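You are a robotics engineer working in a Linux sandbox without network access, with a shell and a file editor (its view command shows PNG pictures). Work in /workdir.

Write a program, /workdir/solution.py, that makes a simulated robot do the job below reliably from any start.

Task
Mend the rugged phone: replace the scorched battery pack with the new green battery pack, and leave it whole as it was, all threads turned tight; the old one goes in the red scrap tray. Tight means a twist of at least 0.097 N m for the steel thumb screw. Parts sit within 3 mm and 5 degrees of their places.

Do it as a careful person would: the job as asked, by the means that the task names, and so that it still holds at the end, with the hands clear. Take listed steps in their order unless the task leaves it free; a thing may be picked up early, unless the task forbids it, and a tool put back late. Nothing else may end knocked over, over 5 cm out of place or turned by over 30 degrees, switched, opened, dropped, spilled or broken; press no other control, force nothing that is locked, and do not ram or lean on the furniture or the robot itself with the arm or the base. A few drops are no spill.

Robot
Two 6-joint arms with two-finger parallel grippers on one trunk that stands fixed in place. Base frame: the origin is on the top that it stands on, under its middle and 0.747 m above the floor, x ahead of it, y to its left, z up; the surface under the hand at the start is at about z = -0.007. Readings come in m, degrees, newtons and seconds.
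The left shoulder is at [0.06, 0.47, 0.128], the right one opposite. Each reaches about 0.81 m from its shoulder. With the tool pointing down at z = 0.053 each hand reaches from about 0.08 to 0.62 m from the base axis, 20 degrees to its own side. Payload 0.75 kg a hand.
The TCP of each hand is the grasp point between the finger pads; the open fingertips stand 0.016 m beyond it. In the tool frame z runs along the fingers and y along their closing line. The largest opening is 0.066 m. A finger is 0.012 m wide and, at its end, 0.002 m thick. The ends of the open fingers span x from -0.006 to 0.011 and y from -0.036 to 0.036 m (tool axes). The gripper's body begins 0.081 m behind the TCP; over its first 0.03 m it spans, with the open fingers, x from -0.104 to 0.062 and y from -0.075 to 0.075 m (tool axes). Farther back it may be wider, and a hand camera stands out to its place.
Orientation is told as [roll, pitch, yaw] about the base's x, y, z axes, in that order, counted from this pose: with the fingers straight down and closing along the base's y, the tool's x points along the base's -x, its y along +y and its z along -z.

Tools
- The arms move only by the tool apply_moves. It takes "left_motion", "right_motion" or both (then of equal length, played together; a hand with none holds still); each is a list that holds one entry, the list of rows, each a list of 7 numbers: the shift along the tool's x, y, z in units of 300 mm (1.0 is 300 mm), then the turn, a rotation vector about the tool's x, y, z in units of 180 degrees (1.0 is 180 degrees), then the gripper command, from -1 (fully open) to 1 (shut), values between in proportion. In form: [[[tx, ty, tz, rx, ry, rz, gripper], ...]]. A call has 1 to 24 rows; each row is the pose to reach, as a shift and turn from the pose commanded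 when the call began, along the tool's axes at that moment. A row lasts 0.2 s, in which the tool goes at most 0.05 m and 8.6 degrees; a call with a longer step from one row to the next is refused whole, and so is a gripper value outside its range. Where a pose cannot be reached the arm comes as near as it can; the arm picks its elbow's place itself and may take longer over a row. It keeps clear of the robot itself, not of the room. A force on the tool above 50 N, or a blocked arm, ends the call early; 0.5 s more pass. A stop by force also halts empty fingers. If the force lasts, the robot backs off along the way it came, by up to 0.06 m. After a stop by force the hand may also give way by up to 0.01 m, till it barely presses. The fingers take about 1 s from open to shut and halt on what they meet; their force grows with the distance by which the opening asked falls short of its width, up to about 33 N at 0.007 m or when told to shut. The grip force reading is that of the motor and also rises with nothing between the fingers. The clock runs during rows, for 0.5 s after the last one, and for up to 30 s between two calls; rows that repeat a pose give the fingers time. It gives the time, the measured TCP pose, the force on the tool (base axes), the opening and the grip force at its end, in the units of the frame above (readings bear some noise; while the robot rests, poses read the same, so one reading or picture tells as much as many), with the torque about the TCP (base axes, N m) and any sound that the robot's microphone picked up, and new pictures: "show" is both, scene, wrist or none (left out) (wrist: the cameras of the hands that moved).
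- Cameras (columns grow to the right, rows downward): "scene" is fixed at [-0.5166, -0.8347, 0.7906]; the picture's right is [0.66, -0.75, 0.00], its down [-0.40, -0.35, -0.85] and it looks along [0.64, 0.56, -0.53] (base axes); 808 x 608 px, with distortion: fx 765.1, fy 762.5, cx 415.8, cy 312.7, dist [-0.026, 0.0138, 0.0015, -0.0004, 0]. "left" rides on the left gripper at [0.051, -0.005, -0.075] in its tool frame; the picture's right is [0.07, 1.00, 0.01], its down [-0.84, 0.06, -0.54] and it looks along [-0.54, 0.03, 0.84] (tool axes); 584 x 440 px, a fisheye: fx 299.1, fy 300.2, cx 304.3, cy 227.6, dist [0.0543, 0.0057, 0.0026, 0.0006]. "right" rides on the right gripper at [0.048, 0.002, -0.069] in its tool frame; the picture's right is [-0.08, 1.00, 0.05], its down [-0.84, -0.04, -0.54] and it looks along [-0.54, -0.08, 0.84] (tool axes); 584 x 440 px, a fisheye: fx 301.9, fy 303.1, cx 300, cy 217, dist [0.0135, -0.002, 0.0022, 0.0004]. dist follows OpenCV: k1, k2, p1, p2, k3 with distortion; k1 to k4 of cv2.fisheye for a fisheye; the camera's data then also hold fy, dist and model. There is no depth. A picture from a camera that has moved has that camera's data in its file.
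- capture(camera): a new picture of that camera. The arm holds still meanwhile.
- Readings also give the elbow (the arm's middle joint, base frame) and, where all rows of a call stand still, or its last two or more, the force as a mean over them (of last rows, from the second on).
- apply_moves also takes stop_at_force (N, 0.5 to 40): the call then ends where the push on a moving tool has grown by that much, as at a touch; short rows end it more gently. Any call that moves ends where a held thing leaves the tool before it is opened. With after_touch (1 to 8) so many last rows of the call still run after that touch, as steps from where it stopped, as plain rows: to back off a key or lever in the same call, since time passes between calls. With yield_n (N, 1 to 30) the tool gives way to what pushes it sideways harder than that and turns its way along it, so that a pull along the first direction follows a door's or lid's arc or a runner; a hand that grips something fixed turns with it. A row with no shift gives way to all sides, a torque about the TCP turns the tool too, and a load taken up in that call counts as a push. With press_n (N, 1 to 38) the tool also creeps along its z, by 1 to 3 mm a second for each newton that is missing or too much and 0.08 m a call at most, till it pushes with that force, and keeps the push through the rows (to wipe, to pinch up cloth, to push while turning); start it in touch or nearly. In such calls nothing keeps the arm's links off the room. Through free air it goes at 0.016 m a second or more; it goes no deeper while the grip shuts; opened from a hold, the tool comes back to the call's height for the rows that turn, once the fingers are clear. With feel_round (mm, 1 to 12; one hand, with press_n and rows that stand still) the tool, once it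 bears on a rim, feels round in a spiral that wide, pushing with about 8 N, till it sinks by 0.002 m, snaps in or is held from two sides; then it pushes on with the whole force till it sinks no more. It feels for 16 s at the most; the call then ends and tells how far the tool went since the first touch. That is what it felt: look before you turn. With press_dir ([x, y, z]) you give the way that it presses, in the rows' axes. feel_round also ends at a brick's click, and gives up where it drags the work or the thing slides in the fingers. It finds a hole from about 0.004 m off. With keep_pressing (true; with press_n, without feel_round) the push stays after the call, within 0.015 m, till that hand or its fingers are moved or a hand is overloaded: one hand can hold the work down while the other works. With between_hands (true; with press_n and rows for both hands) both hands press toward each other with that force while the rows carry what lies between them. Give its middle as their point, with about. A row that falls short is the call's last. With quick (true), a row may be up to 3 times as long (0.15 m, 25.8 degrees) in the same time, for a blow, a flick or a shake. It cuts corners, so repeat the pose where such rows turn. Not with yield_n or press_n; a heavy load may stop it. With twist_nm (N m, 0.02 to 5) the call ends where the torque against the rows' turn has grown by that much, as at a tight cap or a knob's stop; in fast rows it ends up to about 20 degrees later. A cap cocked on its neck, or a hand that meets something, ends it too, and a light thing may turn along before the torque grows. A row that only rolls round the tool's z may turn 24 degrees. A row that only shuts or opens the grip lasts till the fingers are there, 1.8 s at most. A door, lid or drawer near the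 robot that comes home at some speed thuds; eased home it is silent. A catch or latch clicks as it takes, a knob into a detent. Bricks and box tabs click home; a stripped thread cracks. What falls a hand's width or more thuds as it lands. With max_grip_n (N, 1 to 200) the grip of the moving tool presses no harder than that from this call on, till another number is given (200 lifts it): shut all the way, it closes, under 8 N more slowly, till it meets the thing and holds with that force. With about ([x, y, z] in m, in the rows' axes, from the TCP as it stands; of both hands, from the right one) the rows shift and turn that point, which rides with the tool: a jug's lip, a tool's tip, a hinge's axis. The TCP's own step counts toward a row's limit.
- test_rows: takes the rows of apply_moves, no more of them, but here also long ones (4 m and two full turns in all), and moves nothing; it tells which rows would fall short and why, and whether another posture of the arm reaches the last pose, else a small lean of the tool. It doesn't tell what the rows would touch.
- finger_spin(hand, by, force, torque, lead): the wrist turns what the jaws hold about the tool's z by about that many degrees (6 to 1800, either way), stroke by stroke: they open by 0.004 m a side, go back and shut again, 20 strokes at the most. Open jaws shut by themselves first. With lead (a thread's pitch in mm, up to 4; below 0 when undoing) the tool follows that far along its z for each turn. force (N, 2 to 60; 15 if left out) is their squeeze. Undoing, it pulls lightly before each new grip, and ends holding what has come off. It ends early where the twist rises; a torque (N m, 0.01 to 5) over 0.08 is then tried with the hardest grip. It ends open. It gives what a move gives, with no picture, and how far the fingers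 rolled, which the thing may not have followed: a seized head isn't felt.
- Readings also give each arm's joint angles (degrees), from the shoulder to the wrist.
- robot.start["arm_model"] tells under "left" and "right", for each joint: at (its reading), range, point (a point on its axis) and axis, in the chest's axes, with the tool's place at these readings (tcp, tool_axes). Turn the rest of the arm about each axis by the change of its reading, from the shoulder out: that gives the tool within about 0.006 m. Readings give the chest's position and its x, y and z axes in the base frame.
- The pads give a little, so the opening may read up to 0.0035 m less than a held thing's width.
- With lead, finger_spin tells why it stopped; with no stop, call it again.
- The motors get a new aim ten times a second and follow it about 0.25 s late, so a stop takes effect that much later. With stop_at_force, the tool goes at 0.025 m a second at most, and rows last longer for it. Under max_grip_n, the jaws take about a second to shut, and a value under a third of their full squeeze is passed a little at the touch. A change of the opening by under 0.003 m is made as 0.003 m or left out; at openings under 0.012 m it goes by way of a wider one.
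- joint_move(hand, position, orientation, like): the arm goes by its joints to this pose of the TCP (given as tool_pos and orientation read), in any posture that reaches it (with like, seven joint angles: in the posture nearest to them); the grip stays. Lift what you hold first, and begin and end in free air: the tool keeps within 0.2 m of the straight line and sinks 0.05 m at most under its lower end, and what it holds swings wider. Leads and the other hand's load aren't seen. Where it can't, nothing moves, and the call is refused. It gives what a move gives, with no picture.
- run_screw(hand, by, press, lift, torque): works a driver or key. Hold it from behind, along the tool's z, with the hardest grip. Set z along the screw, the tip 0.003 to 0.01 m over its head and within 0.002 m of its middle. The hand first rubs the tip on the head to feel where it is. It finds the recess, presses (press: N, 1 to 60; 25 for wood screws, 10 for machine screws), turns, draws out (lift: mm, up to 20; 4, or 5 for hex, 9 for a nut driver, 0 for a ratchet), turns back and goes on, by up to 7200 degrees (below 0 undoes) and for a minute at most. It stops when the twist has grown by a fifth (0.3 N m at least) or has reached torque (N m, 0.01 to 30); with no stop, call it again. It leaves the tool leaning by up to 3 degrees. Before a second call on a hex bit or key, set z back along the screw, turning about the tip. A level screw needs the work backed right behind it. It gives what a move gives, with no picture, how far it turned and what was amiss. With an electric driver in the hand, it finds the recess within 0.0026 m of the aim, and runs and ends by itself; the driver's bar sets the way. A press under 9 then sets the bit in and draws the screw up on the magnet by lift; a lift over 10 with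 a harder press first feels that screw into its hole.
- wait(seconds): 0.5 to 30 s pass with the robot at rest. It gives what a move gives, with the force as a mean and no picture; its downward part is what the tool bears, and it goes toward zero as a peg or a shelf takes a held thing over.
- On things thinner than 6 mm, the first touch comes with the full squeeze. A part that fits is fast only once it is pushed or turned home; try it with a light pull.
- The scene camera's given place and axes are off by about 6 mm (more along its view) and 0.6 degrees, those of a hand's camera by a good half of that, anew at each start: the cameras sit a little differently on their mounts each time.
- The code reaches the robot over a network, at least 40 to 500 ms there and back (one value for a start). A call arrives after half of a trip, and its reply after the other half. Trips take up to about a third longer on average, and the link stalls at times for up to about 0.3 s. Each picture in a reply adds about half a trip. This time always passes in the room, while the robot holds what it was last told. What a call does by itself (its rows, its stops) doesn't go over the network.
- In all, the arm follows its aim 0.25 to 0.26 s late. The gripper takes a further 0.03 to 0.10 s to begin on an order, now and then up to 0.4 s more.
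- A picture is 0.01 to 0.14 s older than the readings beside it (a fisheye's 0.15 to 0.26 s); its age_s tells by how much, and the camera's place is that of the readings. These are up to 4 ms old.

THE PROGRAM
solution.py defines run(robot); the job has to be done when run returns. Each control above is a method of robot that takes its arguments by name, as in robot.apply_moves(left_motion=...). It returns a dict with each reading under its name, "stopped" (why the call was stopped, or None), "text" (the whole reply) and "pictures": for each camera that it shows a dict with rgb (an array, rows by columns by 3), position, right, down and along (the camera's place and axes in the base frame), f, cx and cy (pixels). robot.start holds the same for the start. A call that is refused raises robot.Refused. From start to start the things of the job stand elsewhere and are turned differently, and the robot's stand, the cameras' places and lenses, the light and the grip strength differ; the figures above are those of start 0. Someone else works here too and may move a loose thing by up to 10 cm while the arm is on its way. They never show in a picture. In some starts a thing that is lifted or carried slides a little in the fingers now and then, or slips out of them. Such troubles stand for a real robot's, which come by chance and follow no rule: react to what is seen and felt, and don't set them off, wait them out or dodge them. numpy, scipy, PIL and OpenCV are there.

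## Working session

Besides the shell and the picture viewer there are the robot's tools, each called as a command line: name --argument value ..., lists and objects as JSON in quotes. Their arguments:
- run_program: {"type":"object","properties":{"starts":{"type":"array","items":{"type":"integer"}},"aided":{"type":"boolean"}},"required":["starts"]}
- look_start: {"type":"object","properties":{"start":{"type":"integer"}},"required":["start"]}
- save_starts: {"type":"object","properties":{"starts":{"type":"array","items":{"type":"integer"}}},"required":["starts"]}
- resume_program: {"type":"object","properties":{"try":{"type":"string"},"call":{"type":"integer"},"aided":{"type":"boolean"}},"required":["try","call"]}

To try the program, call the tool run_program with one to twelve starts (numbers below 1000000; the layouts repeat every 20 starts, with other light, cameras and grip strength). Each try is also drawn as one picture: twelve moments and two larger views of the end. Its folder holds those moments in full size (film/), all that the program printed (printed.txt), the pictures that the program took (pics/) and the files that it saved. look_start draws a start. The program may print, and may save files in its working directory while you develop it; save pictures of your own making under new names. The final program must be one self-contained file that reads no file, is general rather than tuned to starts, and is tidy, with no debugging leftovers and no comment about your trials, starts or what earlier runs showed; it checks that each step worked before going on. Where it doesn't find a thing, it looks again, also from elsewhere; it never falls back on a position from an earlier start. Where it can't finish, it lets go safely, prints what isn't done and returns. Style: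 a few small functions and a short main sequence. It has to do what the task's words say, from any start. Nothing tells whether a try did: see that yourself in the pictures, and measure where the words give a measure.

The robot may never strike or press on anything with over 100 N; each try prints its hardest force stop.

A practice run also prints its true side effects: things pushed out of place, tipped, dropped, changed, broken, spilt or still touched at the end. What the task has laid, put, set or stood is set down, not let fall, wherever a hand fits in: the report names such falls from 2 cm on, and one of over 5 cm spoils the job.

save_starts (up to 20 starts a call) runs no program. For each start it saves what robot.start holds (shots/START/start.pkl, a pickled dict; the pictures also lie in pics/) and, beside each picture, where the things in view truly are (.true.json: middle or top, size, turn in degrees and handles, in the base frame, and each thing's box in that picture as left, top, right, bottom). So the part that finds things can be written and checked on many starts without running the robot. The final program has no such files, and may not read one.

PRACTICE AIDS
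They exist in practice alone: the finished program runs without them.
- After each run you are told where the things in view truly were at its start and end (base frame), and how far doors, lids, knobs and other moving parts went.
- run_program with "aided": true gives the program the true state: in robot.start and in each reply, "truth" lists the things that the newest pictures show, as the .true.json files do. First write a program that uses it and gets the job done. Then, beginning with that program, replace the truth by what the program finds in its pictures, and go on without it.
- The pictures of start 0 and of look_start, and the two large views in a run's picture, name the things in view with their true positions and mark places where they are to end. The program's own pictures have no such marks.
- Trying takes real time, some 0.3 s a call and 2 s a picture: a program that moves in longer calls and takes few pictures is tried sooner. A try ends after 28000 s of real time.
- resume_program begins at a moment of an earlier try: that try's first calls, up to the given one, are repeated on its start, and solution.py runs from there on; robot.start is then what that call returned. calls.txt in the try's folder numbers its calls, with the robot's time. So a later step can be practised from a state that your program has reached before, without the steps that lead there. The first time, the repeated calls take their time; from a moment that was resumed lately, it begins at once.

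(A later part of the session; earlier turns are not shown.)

View /workdir/pics/m.png

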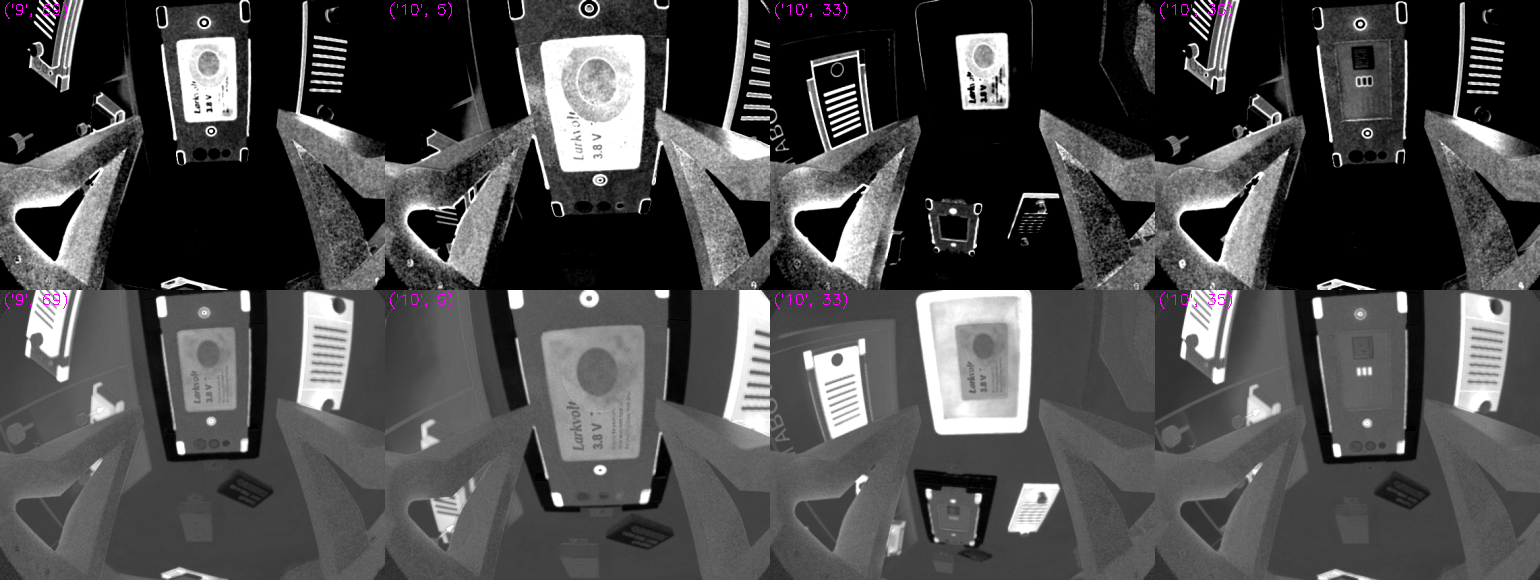

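```bash
cd /workdir && cat mk.sh && cat dev/hook.py && cat dev/lib.py && cat src/10_geometry.py src/20_view.py
```

```text
#!/bin/sh
# dev build; optional arg: state file under runs/
cd /workdir; (cat src/*.py dev/hook.py; echo "_STATE = '$1'") > solution.py


import pickle, os, traceback
np.set_printoptions(precision=2, suppress=True, linewidth=200)
_N = [0]; _F = [None]; _KEEP = []; _TRUTH = {}; _SHOWN = {}; _T = [0]
def _fmt(a):
    if isinstance(a, np.ndarray) and a.shape == (4, 4):
        return '<%.1f %.1f %.1f|%.1f %.1f %.1f>' % (*a[:3, 3] * 1000, *Rotation.from_matrix(a[:3, :3]).as_euler('xyz', degrees=True))
    if isinstance(a, (float, np.floating)): return '%.4g' % a
    return str(a)
def note(*a):
    if _F[0] is None: _F[0] = open('notes.txt', 'w')
    print(f'[{_N[0]}]', *map(_fmt, a), file=_F[0], flush=True)
def keep(v):
    if isinstance(v, View): _KEEP.append((_N[0], {k: (cv2.imencode('.png', x)[1] if k == 'rgb' else x) for k, x in v.lens.items()}, v.pose, np.packbits(v.clear)))
    else: cv2.imwrite(f'bare{_N[0]}.png', np.uint8(v)[::-1, ::-1] * 255)
def truth(tag):
    if not _TRUTH: return
    if tag in ('picked', 'released', 'left screw', 'trouble', 'end'): _R[0].capture(camera=_R[0].last)
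    for n, t in _TRUTH.items():
        if _SHOWN.get(n) != t: note('   TRUE', tag, n, t); _SHOWN[n] = t
_R = [None]
class Spy:
    def __init__(s, r):
        s._r = r; s.start = r.start; s.Refused = r.Refused; _R[0] = s; s.last = 'right'
    def __getattr__(s, n):
        def f(**kw):
            o = getattr(s._r, n)(**kw); _N[0] += 1
            if 'left_motion' in kw: s.last = 'left'
            if 'right_motion' in kw: s.last = 'right'
            new = {}
            for t in o.get('truth') or []:
                if 'centre' in t and any(k in t['name'] for k in ('pack', 'cover', 'screw', 'tray', 'rugged')): new.setdefault(t['name'], []).append((*t['centre'], t['yaw'], t['tilt']))
            _TRUTH.update(new)
            if n != 'capture':
                ex = [l for l in o['text'].split('\n') if not l.startswith(('left_', 'right_', 'chest', 'time')) and 'joints allow' not in l and 'torque grew' not in l]
                F = max(norm(o[h + '_contact_force']) for h in ('left', 'right'))
                if ex or F > 22: note('TEXT', ex, 'F', F)
            return o
        return f
def checkpoint(bench, undone):
    note('=== next', undone[:1], 't', bench.left.readings['time'])
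    parts = {k: {a: b for a, b in vars(v).items() if a in ('pose', 'scale')} for k, v in vars(bench).items() if isinstance(v, Part)}
    rest = {k: v for k, v in vars(bench).items() if not isinstance(v, (Part, Arm)) and k not in ('arms', 'troubles')}
    arms = [{k: v for k, v in vars(a).items() if k not in ('robot', 'readings', 'load')} for a in bench.arms]
    pickle.dump((parts, rest, arms, list(undone), _N[0]), open(f'state{_N[0]}.pkl', 'wb'))
def resume(robot, bench, undone):
    if not _STATE: return bench, undone
    parts, rest, arms, undone, _N[0] = pickle.load(open('/workdir/runs/' + _STATE, 'rb'))
    vars(bench).update(rest)
    for k, v in parts.items(): vars(getattr(bench, k)).update(v)
    for a, v in zip(bench.arms, arms): vars(a).update(v)
    return bench, undone
_run = run
def run(robot):
    spy = Spy(robot)
    if _STATE: spy.start = {**pickle.load(open('/workdir/shots/0/start.pkl', 'rb')), **{k: v for k, v in robot.wait(seconds=0.5).items() if k != 'pictures'}}
    try: _run(spy); truth('end')
    except Exception: note('CRASH', traceback.format_exc()); raise
    finally: pickle.dump(_KEEP, open('views.pkl', 'wb'))
import glob, pickle, sys
for f in sorted(glob.glob('/workdir/src/*.py')): exec(open(f).read())
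np.set_printoptions(precision=4, suppress=True, linewidth=200)
def _fmt(a):
    if isinstance(a, np.ndarray) and a.shape == (4, 4):
        return '<%.1f %.1f %.1f|%.1f %.1f %.1f>' % (*a[:3, 3] * 1000, *Rotation.from_matrix(a[:3, :3]).as_euler('xyz', degrees=True))
    if isinstance(a, (float, np.floating)): return '%.4g' % a
    return str(a)
def note(*a): print(*map(_fmt,a))
def keep(*a): pass
def save(f,img): cv2.imwrite('/workdir/pics/'+f,np.clip(img[...,::-1] if img.ndim==3 else img,0,255).astype(np.uint8))
def views(run):
    out={}
    for n,lens,pose,clear in pickle.load(open(f'/workdir/runs/{run}/views.pkl','rb')):
        lens['rgb']=cv2.imdecode(lens['rgb'],1); v=View(lens,pose); v.clear=np.unpackbits(clear).reshape(v.clear.shape); out[n]=v
    return out
def sheet(imgs,cols,scale=.66,f='m.png'):
    t=[]
    for k,im in imgs:
        im=np.clip(im if im.ndim==3 else np.repeat(im[...,None],3,2),0,255).astype(np.uint8); im=cv2.resize(im,(int(584*scale),int(440*scale)),interpolation=cv2.INTER_AREA if scale<1 else cv2.INTER_CUBIC); cv2.putText(im,str(k),(3,14),0,.5,(255,0,255),1); t.append(im)
    t+=[t[0]*0]*(-len(t)%cols); save(f,np.vstack([np.hstack(t[i:i+cols]) for i in range(0,len(t),cols)]))
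class _Rb: start=pickle.load(open('/workdir/shots/0/start.pkl','rb')); Refused=KeyError
"""Replace the battery pack of the rugged phone.

Poses are 4x4 matrices in the base frame, z up. A part's origin is the middle of its top face, x
along its length. The phone's origin is the middle of its bay, level with its back, x toward the
lenses. A hand's origin lies between its fingertips, x the way its camera looks.
"""
import cv2
import numpy as np
from scipy.ndimage import gaussian_filter1d, map_coordinates
from scipy.optimize import least_squares
from scipy.spatial.transform import Rotation

MM = 0.001
DEG = np.pi / 180
inv = np.linalg.inv
norm = np.linalg.norm


class Trouble(Exception):
    """A step that could not be done."""


# ---------------------------------------------------------------- poses

def frame(rotation=np.eye(3), position=(0, 0, 0)):
    pose = np.eye(4)
    pose[:3, :3], pose[:3, 3] = rotation, position
    return pose


def motion(six):
    """The pose for a shift and a rotation vector."""
    return frame(Rotation.from_rotvec(six[3:]).as_matrix(), six[:3])


def six_of(pose):
    return np.r_[pose[:3, 3], Rotation.from_matrix(pose[:3, :3]).as_rotvec()]


def level(x=0.0, y=0.0, z=0.0, yaw=0.0):
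    cos, sin = np.cos(yaw), np.sin(yaw)
    return frame([[cos, -sin, 0], [sin, cos, 0], [0, 0, 1]], (x, y, z))


def above(pose, height):
    return level(z=height) @ pose


def yaw_of(pose):
    return np.arctan2(-pose[0, 1], pose[1, 1])


def tilt_of(pose):
    return np.arccos(min(pose[2, 2], 1))


def flat(pose):
    return level(*pose[:3, 3], yaw_of(pose))


def wrap(angle):
    return (angle + np.pi) % (2 * np.pi) - np.pi


def carry(pose, points):
    return np.asarray(points) @ pose[:3, :3].T + pose[:3, 3]


def spread(shift, turn):
    """Six margins from millimetres and degrees."""
    return np.r_[np.broadcast_to(shift, 3) * MM, np.broadcast_to(turn, 3) * DEG]


def within(pose, other, margins):
    return bool(np.all(abs(six_of(inv(other) @ pose)) <= margins))


def grid(x0, x1, y0, y1, step):
    x, y = np.mgrid[x0:x1:step, y0:y1:step]
    return np.stack([x, y, 0 * x], -1)


def patch(radius, step, yaw):
    """A square grid round the origin, as distances along and across the direction yaw."""
    half = np.ceil(radius / step) * step
    points = grid(-half, half + step / 2, -half, half + step / 2, step)
    return abs(carry(level(yaw=-yaw), points)[..., :2])


# ---------------------------------------------------------------- pictures

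class View:
    """A fisheye picture, the pose of its camera and the pixels that nothing near hides."""

    def __init__(self, picture, pose):
        self.lens, self.pose = picture, pose
        self.rgb = picture["rgb"].astype(np.float32)
        self.clear = np.zeros(self.rgb.shape[:2], np.uint8)
        self.clear[4:-4, 4:-4] = 1

    def project(self, points):
        x, y, z = np.moveaxis(carry(inv(self.pose), points), -1, 0)
        lens, radius = self.lens, np.hypot(x, y) + 1e-12
        angle = np.arctan2(radius, z)
        gain = angle * np.polyval([*lens["dist"][3::-1], 1], np.minimum(angle, 1.3) ** 2) / radius
        return np.stack([lens["f"] * gain * x + lens["cx"], lens["fy"] * gain * y + lens["cy"]], -1)

    def at(self, image, points):
        """An image's values at points in space, and whether these are in sight."""
        pixels = self.project(points)
        return sample(image, pixels), sample(self.clear, pixels, 0) > 0

    def hide(self, corners):
        """Mask what lies behind the convex body with these corners."""
        share = np.linspace(0, 1, 9)[:, None, None, None]
        points = (share * corners[:, None] + (1 - share) * corners).reshape(-1, 3)
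        outline = cv2.convexHull(self.project(points).astype(np.int32))
        cv2.fillConvexPoly(self.clear, outline, 0)
        cv2.polylines(self.clear, [outline], True, 0, 8)


def sample(image, pixels, order=1):
    return map_coordinates(image, [pixels[..., 1], pixels[..., 0]], order=order, mode="nearest")


def brightness(rgb):
    return rgb.mean(-1)


def brownness(rgb):
    return 250 * np.log((rgb[..., 0] + 25) / (rgb[..., 2] + 25))


def warmth(rgb):
    return rgb[..., 0] - rgb[..., 2]


def greenness(rgb):
    return 150 * np.log((rgb[..., 1] + 25) / (rgb[..., ::2].max(-1) + 25))


def colour_map(rgb, colour):
    """How much each pixel is of the named colour, from 0 to 1."""
    rgb = cv2.GaussianBlur(rgb, (0, 0), 0.8) + 8
    red, blue = np.log(rgb[..., 0] / rgb[..., 1]), np.log(rgb[..., 2] / rgb[..., 1])
    shade = rgb.max(-1) / np.percentile(rgb.max(-1), 85)
    margins = {"yellow": (-blue - 0.25, 2 * red + 0.3, -blue - 1.3 * red),
               "green": (-red - 0.2, -blue - 0.05),
               "red": (red + 0.25 * blue - 0.17,),
               "brown": (red - blue - 0.15, 2 * red + 0.1, 0.35 - red - 0.25 * blue, 0.8 - shade)}
    return np.clip(np.min(margins[colour], 0) / 0.2, 0, 1)


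def edge(start, end, lower, step=2 * MM, trim=MM):
    """Rows of point, tangent and the way to where the image is lower, along a straight edge."""
    start, end = np.array(start, float), np.array(end, float)
    length = norm(end - start)
    tangent = (end - start) / length
    count = max(2, int((length - 2 * trim) / step) + 1)
    points = start + np.linspace(trim, length - trim, count)[:, None] * tangent
    return np.c_[points, np.tile([*tangent, *lower], (count, 1))]


def rectangle(x0, x1, y0, y1, z, sign=1):
    """The edges of a rectangle in which the image is higher (sign 1) or lower (-1) than around."""
    return np.vstack([edge((x0, y0, z), (x1, y0, z), (0, -sign, 0)),
                      edge((x0, y1, z), (x1, y1, z), (0, sign, 0)),
                      edge((x0, y0, z), (x0, y1, z), (-sign, 0, 0)),
                      edge((x1, y0, z), (x1, y1, z), (sign, 0, 0))])


def circle(x, radius):
    angle = np.arange(0, 360, 15) * DEG
    outward = np.c_[np.cos(angle), np.sin(angle), 0 * angle]
    return np.c_[radius * outward + [x, 0, 0], np.cross([0, 0, 1], outward), outward]


def find_edges(view, image, pose, edges, reach):
    """The steepest fall of the image across each edge point: pixels, normals, found, in sight."""
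    at = view.project(carry(pose, edges[:, :3]))
    along = view.project(carry(pose, edges[:, :3] + 1e-4 * edges[:, 3:6])) - at
    lower = view.project(carry(pose, edges[:, :3] + 1e-4 * edges[:, 6:])) - at
    normal = along[:, ::-1] * [-1, 1] / norm(along, axis=1)[:, None]
    normal *= np.sign(np.sum(normal * lower, 1))[:, None]
    steps = np.arange(-reach - 2, reach + 2.01, 0.5)
    pixels = at[:, None] + steps[:, None] * normal[:, None]
    fall = -2 * gaussian_filter1d(sample(image, pixels), 1.6, axis=1, order=1)
    row = np.arange(len(edges))
    peak = np.argmax((fall * np.exp(-0.5 * (steps / reach) ** 2))[:, 4:-4], 1) + 4
    peak += np.argmax([fall[row, peak + d] for d in range(-2, 3)], 0) - 2
    before, top, after = (fall[row, peak + d] for d in (-1, 0, 1))
    nudge = 0.25 * np.clip((before - after) / (before - 2 * top + after - 1e-9), -2, 2)
    hit = at + (steps[peak] + nudge)[:, None] * normal
    seen = sample(view.clear, at, 0) > 0
    found = seen & (top > 3) & (top >= np.maximum(before, after)) & (sample(view.clear, hit, 0) > 0)
    return hit, normal, found, seen


def fit_edges(sets, guess, doubt, slack=3.5 * MM):
    """The pose that lays (view, image, edges) sets on their pictures, and the share that fits."""
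    six, first = np.zeros(6), sets[0][0]
    pixels = slack * first.lens["f"] / norm((guess - first.pose)[:3, 3])
    for reach in np.maximum(np.round(pixels * np.array([1, 0.7, 0.4, 0.2, 0])), 2):
        finds = [find_edges(view, image, guess @ motion(six), edges, reach)
                 for view, image, edges in sets]

        def misfit(six):
            pose = guess @ motion(six)
            return np.concatenate([
                np.sum((view.project(carry(pose, edges[:, :3])) - hit) * normal, 1)[found]
                for (view, _, edges), (hit, normal, found, _) in zip(sets, finds)])

        slope = np.array([misfit(six + d) - misfit(six - d) for d in np.eye(6) * 1e-5]).T / 2e-5
        for _ in range(8):
            miss = misfit(six)
            weight = 1 / (1 + (4 * miss / reach) ** 2)
            six = six - np.linalg.solve(slope.T * weight @ slope + np.diag(doubt ** -2.0),
                                        slope.T @ (weight * miss) + six / doubt ** 2)
    seen = sum(find[3].sum() for find in finds)
    return guess @ motion(six), np.sum(abs(misfit(six)) < 1) / max(seen, 30)


def learn_edges(view, image, pose, points):
    """The edges that an image shows on a grid of points, to know that place again."""
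    plan, seen = view.at(cv2.GaussianBlur(image, (0, 0), 1.2), carry(pose, points))
    slope_x, slope_y = np.gradient(plan)
    ridges = cv2.Canny(np.int16(slope_y * 100), np.int16(slope_x * 100), 200, 300, L2gradient=True)
    keep = (ridges > 0) & (cv2.erode(np.uint8(seen), np.ones((7, 7))) > 0)
    lower = -np.stack([slope_x, slope_y, 0 * plan], -1)[keep]
    lower /= norm(lower, axis=1)[:, None]
    return np.c_[points[keep], np.cross([0, 0, 1], lower), lower][::3]


def bare_table(view, points):
    """Which points of the table show as light and free of any outline."""
    tone = cv2.GaussianBlur(np.log(view.rgb + 25), (0, 0), 1.5)
    slope = np.hypot(*np.gradient(tone, axis=(0, 1))).max(-1)
    light = brightness(view.rgb)
    busy = (slope > 0.04) | (light < 0.4 * np.percentile(light, 75))
    busy, seen = view.at(cv2.dilate(np.float32(busy), None), points)
    return seen & (busy == 0)
```

```bash
cd /workdir && cat src/25_parts.py src/30_arm.py
```

```text
# ---------------------------------------------------------------- parts

WORK_AREA = (-0.02, 0.5, -0.58, 0.45)
SCREW_X = 0.053
PHONE_EDGES = np.vstack(
    [circle(end * SCREW_X, 0.0042) for end in (1, -1)]
    + [rectangle(x0, x1, y - 0.0036, y + 0.0036, -0.0005)
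       for x0, x1 in ((-0.0718, -0.0536), (0.0779, 0.0951)) for y in (0.0362, -0.0362)]
    + [edge((-0.035, side * 0.0406, -0.0024), (0.058, side * 0.0406, -0.0024), (0, side, 0), 4 * MM)
       for side in (1, -1)])


class Part:
    """A box-shaped thing: its look, where it was last seen and how it is held and fitted.

    Lengths are given in mm: bite is how far the fingertips reach below its top, proud how far it
    stands above the phone's back when fitted, entry how far above that it first meets its seat.
    """

    def __init__(self, name, size, colour, contrast=None, rounding=0, stripes=(),
                 bite=0, proud=0, entry=0):
        self.name, self.nominal, self.colour, self.contrast = name, np.array(size) * MM, colour, contrast
        self.rounding, self.stripes = rounding * MM, np.array(stripes) * MM
        self.bite, self.proud, self.entry = bite * MM, proud * MM, entry * MM
        self.scale, self.pose = 1.0, None

    @property
    def size(self):
        return self.nominal * self.scale

    def corners(self, pose):
        signs = [(x, y, z) for x in (-0.5, 0.5) for y in (-0.5, 0.5) for z in (0, -1)]
        return carry(pose, signs * self.size)

    def seat(self, phone):
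        return phone @ level(z=self.proud * self.scale)

    def grasp(self, pose, turn):
        return pose @ level(z=-self.bite, yaw=turn)

    def edges(self, view, pose):
        """The part's outline from this view, and its stripes."""
        eye = carry(inv(pose), view.pose[:3, 3]) / self.scale
        edges = [rectangle(x - 0.00195, x + 0.00195, -0.022, 0.022, 0, -1) for x in self.stripes]
        for outward in np.array([(1, 0, 0), (-1, 0, 0), (0, 1, 0), (0, -1, 0)]):
            half, along = abs(outward) @ self.nominal / 2, np.cross([0, 0, 1], outward)
            side_shows = eye @ outward > half
            depth = self.nominal[2] - self.rounding if side_shows else self.rounding
            middle = outward * (half - self.rounding) - [0, 0, depth]
            normal = np.cross(middle - eye, along)
            middle = middle + self.rounding * normal / norm(normal)
            reach = along * (self.nominal / 2 - self.rounding)
            if not (side_shows and len(self.stripes)):
                edges.append(edge(middle - reach, middle + reach, outward))
        return scaled(np.vstack(edges), self.scale)

    def measure(self, view, guess, doubt):
        """The part's exact pose near a guess, and the share of its edges that are there."""
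        image = self.contrast(view.rgb)
        slack = 3.5 * MM if len(self.stripes) else 6 * MM
        return fit_edges([(view, image, self.edges(view, guess))], guess, doubt, slack)

    def template(self, yaw, step):
        offsets = patch(norm(self.size[:2] / 2 + 0.01), step, yaw)
        outside = np.max(offsets - self.size[:2] / 2, -1)
        face = np.clip(0.5 - outside / (2 * step), 0, 1)
        for x in self.stripes * self.scale:
            face[np.all(abs(offsets - [x, 0]) < [0.002, 0.022], -1)] = 0
        rest = (outside < 0.01) - face
        return np.float32(face / face.sum() - rest / rest.sum())

    def spot(self, view, guess, area, step=1.5 * MM):
        """The level pose in the area where colour and shape match best, and how well (up to 1)."""
        points = grid(*area, step) + [0, 0, guess[2, 3]]
        colour, seen = view.at(colour_map(view.rgb, self.colour), points)
        plan = np.float32((colour - 0.5) * seen)
        yaws = yaw_of(guess) + np.arange(-88, 90, 4) * DEG
        scores = np.array([cv2.filter2D(plan, -1, self.template(yaw, step), borderType=cv2.BORDER_CONSTANT)
                           for yaw in yaws])
        best, row, column = np.unravel_index(scores.argmax(), scores.shape)
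        return level(*points[row, column], yaws[best]), scores.max()

    def see(self, view, guess, area=None):
        """Look for the part round a guess, or in a whole area; True, with its pose noted, if it is there."""
        x, y = guess[:2, 3]
        pose, score = self.spot(view, guess, area or (x - 0.13, x + 0.13, y - 0.13, y + 0.13))
        share = 1
        if self.contrast and score > 0.25:
            fits = [self.measure(view, start, spread(10, 3)) for start in (pose, guess)]
            pose, share = max(fits, key=lambda fit: fit[1])
        note("see", self.name, pose, "score", score, "share", share)
        if score > 0.25 and share > 0.6:
            self.pose = pose
        return score > 0.25 and share > 0.6


def scaled(edges, scale):
    return np.c_[edges[:, :3] * scale, edges[:, 3:]]


def label_forward(view, pose, scale):
    """A pack's pose turned so that x points to the end where its label's lines begin."""
    lines = grid(0.004, 0.030, -0.017, -0.006, 0.5 * MM) * scale

    def ink(pose):
        begun, blank = (view.at(view.rgb[..., 0], carry(pose, lines * [end, 1, 1]))[0] for end in (1, -1))
        return abs(np.diff(begun)).mean() - abs(np.diff(blank)).mean()

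    note("ink", ink(pose), ink(pose @ level(yaw=np.pi)))
    return max(pose, pose @ level(yaw=np.pi), key=ink)


# ---------------------------------------------------------------- arms

JOINTS = [0, 1, 3, 4, 5, 6]
FRICTION = np.array([0.22, 0.6, 0.45, 0.1, 0.1, 0.22]) * DEG  # how far a joint trails its aim
HAND = frame(np.diag([-1.0, 1.0, -1.0]), (0, 0, 0.0163))  # the hand's frame in the tool's
WIDE = 0.066
REACH = 0.575
FINGER_HULLS = MM * np.array([
    [(0.5, 0, 0), (-10, 0, 0), (-10, 2.4, 1), (0.5, 2.4, 1),
     (29, 8, 78), (29, 36, 78), (-24, 7, 74), (-24, 35, 74)],
    [(x, y, z) for x in (-10, -31) for y in (6, 45) for z in (58, 80)]])


def finger_edges(gap):
    """The outline of both fingers in the hand's frame, as its camera sees it."""
    one = np.vstack([edge((0.46, 0.1, 0.03), (22.72, 6.28, 61.3), (-1, 1, 0), 2, 2.5),
                     edge((0.46, 0.1, 0.03), (-9.8, 0.16, 0.05), (0, 1, 1), 0.7, 1.8),
                     edge((-9.85, 2.36, 2.3), (-16.89, 18.65, 38.3), (1, -1, 0), 2, 1)])
    one[:, :3] = one[:, :3] * MM + [0, gap / 2, 0]
    return np.vstack([one, one * ([1, -1, 1] * 3)])


class Arm:
    """One arm with its gripper and camera. Poses are corrected for the joints' zero errors."""

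    def __init__(self, robot, side, readings):
        self.robot, self.side, self.readings = robot, side, readings
        self.sign = 1 if side == "left" else -1
        model, camera = readings["arm_model"][side], readings["pictures"][side]
        self.chest = frame(np.array(readings["chest axes"]).T, readings["chest position"])
        self.home = np.radians(model["at"])[JOINTS]
        self.points = np.array(model["point"])[JOINTS]
        self.shoulder = carry(self.chest, self.points[0])[:2]
        axes = np.array(model["axis"])[JOINTS]
        self.axes = axes / norm(axes, axis=1)[:, None]
        self.hand = motion(six_of(frame(np.array(model["tool_axes"]).T, model["tcp"]))) @ HAND
        camera_axes = np.array([camera["right"], camera["down"], camera["along"]]).T
        self.eye = inv(self.read_pose()) @ motion(six_of(frame(camera_axes, camera["position"])))
        self.zero, self.lead = np.zeros(6), np.zeros(6)
        self.opening = WIDE
        self.rest = level(0.25, 0.36 * self.sign, 0.19, -90 * DEG * self.sign)
        self.load = self.hold = None  # the part in the fingers, and its pose in the hand's frame

    def read(self, name):
        return self.readings[f"{self.side}_{name}"]

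    def read_pose(self):
        turn = Rotation.from_euler("xyz", self.read("orientation"), degrees=True).as_matrix()
        return frame(turn, self.read("tool_pos")) @ frame(HAND[:3, :3]) @ HAND

    def chain(self, joints):
        """The hand's pose and Jacobian at these joint angles."""
        pose, axes, points = self.chest, [], []
        turns = Rotation.from_rotvec(self.axes * (joints - self.home)[:, None]).as_matrix()
        for turn, axis, point in zip(turns, self.axes, self.points):
            axes.append(pose[:3, :3] @ axis)
            points.append(carry(pose, point))
            pose = pose @ frame(turn, point - turn @ point)
        pose = pose @ self.hand
        return pose, np.c_[np.cross(axes, pose[:3, 3] - points), axes].T

    def solve(self, pose, joints):
        """Joint angles for a pose, found from nearby ones; None where it is out of reach."""
        for _ in range(30):
            now, jacobian = self.chain(joints)
            miss = np.r_[pose[:3, 3] - now[:3, 3], six_of(pose @ inv(now))[3:]]
            if norm(miss) < 1e-5:
                return joints
            step = np.linalg.lstsq(jacobian, miss, rcond=1e-4)[0]
            joints = joints + step / max(1, abs(step).max() / 0.3)
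        return None

    def joints(self):
        read = np.radians(self.read("joint angles"))[JOINTS]
        finer = self.solve(self.read_pose(), read)
        return read if finer is None else finer

    def pose(self):
        return self.chain(self.joints() + self.zero)[0]

    def distance(self, pose):
        return norm(pose[:2, 3] - self.shoulder)

    def bearing(self, pose):
        return np.arctan2(*(pose[:2, 3] - self.shoulder)[::-1])

    def swivel(self, pose):
        """How far the hand is turned from the line of the arm."""
        return wrap(yaw_of(pose) - self.bearing(pose))

    def drawn_in(self, pose):
        """The pose, moved toward the shoulder as far as is needed to reach it."""
        reach = np.sqrt((REACH + 0.02) ** 2 - (pose[2, 3] + 0.09) ** 2)
        share = min(0, reach / self.distance(pose) - 1)
        return level(*(pose[:2, 3] - self.shoulder) * share) @ pose

    def play(self, moves, **options):
        """Play moves of the hand from its commanded pose; any stop but by twist is trouble."""
        grip = float(np.clip(1 - 2 * self.opening / WIDE, -1, 1))
        units = [0.3] * 3 + [np.pi] * 3
        rows = [(six_of(HAND @ move @ inv(HAND)) / units).tolist() + [grip] for move in moves]
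        reply = self.robot.apply_moves(**{self.side + "_motion": [rows]}, **options)
        self.readings.update(reply)
        if reply["stopped"]:
            self.lead = np.zeros(6)
            if "torque grew" not in reply["stopped"]:
                raise Trouble(reply["stopped"])
        return bool(reply["stopped"])

    def steer(self, path, touching=False):
        """Follow joint angles, with each moving joint's aim set ahead of it by its friction."""
        joints = self.joints()
        aimed = inv(self.chain(joints + self.lead)[0])
        speeds = np.diff([joints, *path], axis=0) * len(path)
        leads = FRICTION * np.clip(speeds / (0.12 * DEG), -1, 1)
        moves = [aimed @ self.chain(step + lead)[0] for step, lead in zip(path, leads)]
        self.play(moves + moves[-1:])
        self.lead = path[-1] + leads[-1] - self.joints()
        if not touching:
            moved = abs(self.joints() - joints) > 0.3 * DEG
            self.lead = np.where(moved, leads[-1], np.clip(self.lead, -FRICTION, FRICTION))

    def glide(self, goal, pace=0.03, touching=False):
        """One straight move of the hand, turning the way that the wrist allows."""
        start = self.pose()
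        shift = goal[:3, 3] - start[:3, 3]
        turn = self.swivel(goal) + self.bearing(goal) - self.swivel(start) - self.bearing(start)
        lean = six_of(inv(level(yaw=turn) @ start) @ goal) * [0, 0, 0, 1, 1, 1]
        count = int(max(norm(shift) / pace, (abs(turn) + 2 * norm(lean)) / (6 * DEG))) + 1
        path = [self.joints() + self.zero]
        for share in np.arange(1, count + 1) / count:
            place = level(*start[:3, 3] + shift * share, turn * share)
            path.append(self.solve(place @ frame(start[:3, :3]) @ motion(lean * share), path[-1]))
            if path[-1] is None:
                raise Trouble(f"the {self.side} hand does not reach {goal[:3, 3].round(3)}")
        for piece in np.array_split(path[1:] - self.zero, count // 22 + 1):
            self.steer(piece, touching)

    def travel(self, goal, height):
        """Go to a pose, crossing over no lower than the given height."""
        here = self.pose()
        if norm((goal - here)[:2, 3]) > 0.01 or abs(self.swivel(goal) - self.swivel(here)) > 10 * DEG:
            if here[2, 3] < height - 4 * MM:
                self.glide(above(here, height - here[2, 3]), pace=0.008)
            if goal[2, 3] < height - 4 * MM:
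                self.glide(above(goal, height - goal[2, 3]), pace=0.02)
        self.glide(goal, pace=0.01 if goal[2, 3] < height else 0.025)

    def settle(self, goal, across=0.5 * MM, tries=8):
        """Correct the pose till it reads as the goal; the last bit by the wrist, which sticks least."""
        for _ in range(tries):
            pose, jacobian = self.chain(self.joints() + self.zero)
            miss = np.r_[goal[:3, 3] - pose[:3, 3], six_of(goal @ inv(pose))[3:]]
            if norm(miss[:2]) > 2.5 * MM or abs(miss[2]) > 1.2 * MM or norm(miss[3:5]) > 1.2 * DEG:
                self.glide(goal, pace=0.008)
            elif norm(miss[:2]) > across or abs(miss[5]) > 0.6 * DEG * across / (0.5 * MM):
                wrist = np.linalg.solve(jacobian[[0, 1, 5], 3:], miss[[0, 1, 5]])
                self.steer([self.joints() + np.r_[0, 0, 0, wrist]])
            else:
                return

    def lower(self, goal, extra=0.0):
        """Go down in short steps to extra below the goal, or till something bears; the height left."""
        while True:
            height = self.pose()[2, 3] - goal[2, 3]
            last = height + extra < 5 * MM
            self.glide(above(goal, -extra if last else height - 4 * MM), pace=2 * MM, touching=True)
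            left = self.pose()[2, 3] - goal[2, 3]
            note("  lower", inv(goal) @ self.pose(), self.read("contact_force"))
            if last or left > height - 1.2 * MM:
                return left

    def roll(self, angle, pace=22 * DEG, **options):
        """Turn the hand about its own axis, anticlockwise from above; True if the twist stopped it."""
        count = int(abs(angle) / pace) + 1
        return self.play([level(yaw=angle * min(1, n / count)) for n in range(1, count + 2)], **options)

    def jaws(self, opening):
        self.opening = min(opening, WIDE)
        self.play([np.eye(4)] * 2)
        return self.read("finger_gap")

    def picture(self):
        return self.robot.capture(camera=self.side)["pictures"][self.side]

    def look(self):
        hand = self.pose()
        view = View(self.picture(), hand @ self.eye)
        for hull in FINGER_HULLS + [0, self.read("finger_gap") / 2, 0]:
            for side in (1, -1):
                view.hide(carry(hand, hull * [1, side, 1]))
        keep(view)
        return view

    def find_own_fingers(self):
        """Correct the camera's place on the hand by where it sees the fingers; True if it did."""
        sets = []
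        for opening in (0.03, WIDE):
            gap = self.jaws(opening)
            view = View(self.picture(), self.eye)
            sets.append((view, np.minimum(view.rgb.max(2), 150), finger_edges(gap)))
        shifts = np.mgrid[-8:8.1, -8:8.1, -18:18.1:2].reshape(3, -1).T * MM @ self.eye[:3, :3].T
        contrast = 0
        for view, image, edges in sets:
            image = cv2.GaussianBlur(np.minimum(image, 110), (0, 0), 1.5)
            for side in (1, -1):
                points = shifts[:, None] + edges[::2, :3] - side * MM * edges[::2, 6:]
                contrast = contrast + side * sample(image, view.project(points), 0).sum(1)
        hand, share = fit_edges(sets, level(*shifts[np.argmax(contrast)]), spread(5, 0.15), 2 * MM)
        note("fingers", self.side, hand, share)
        if share > 0.7:
            self.eye = inv(hand) @ self.eye
        return share > 0.7
```

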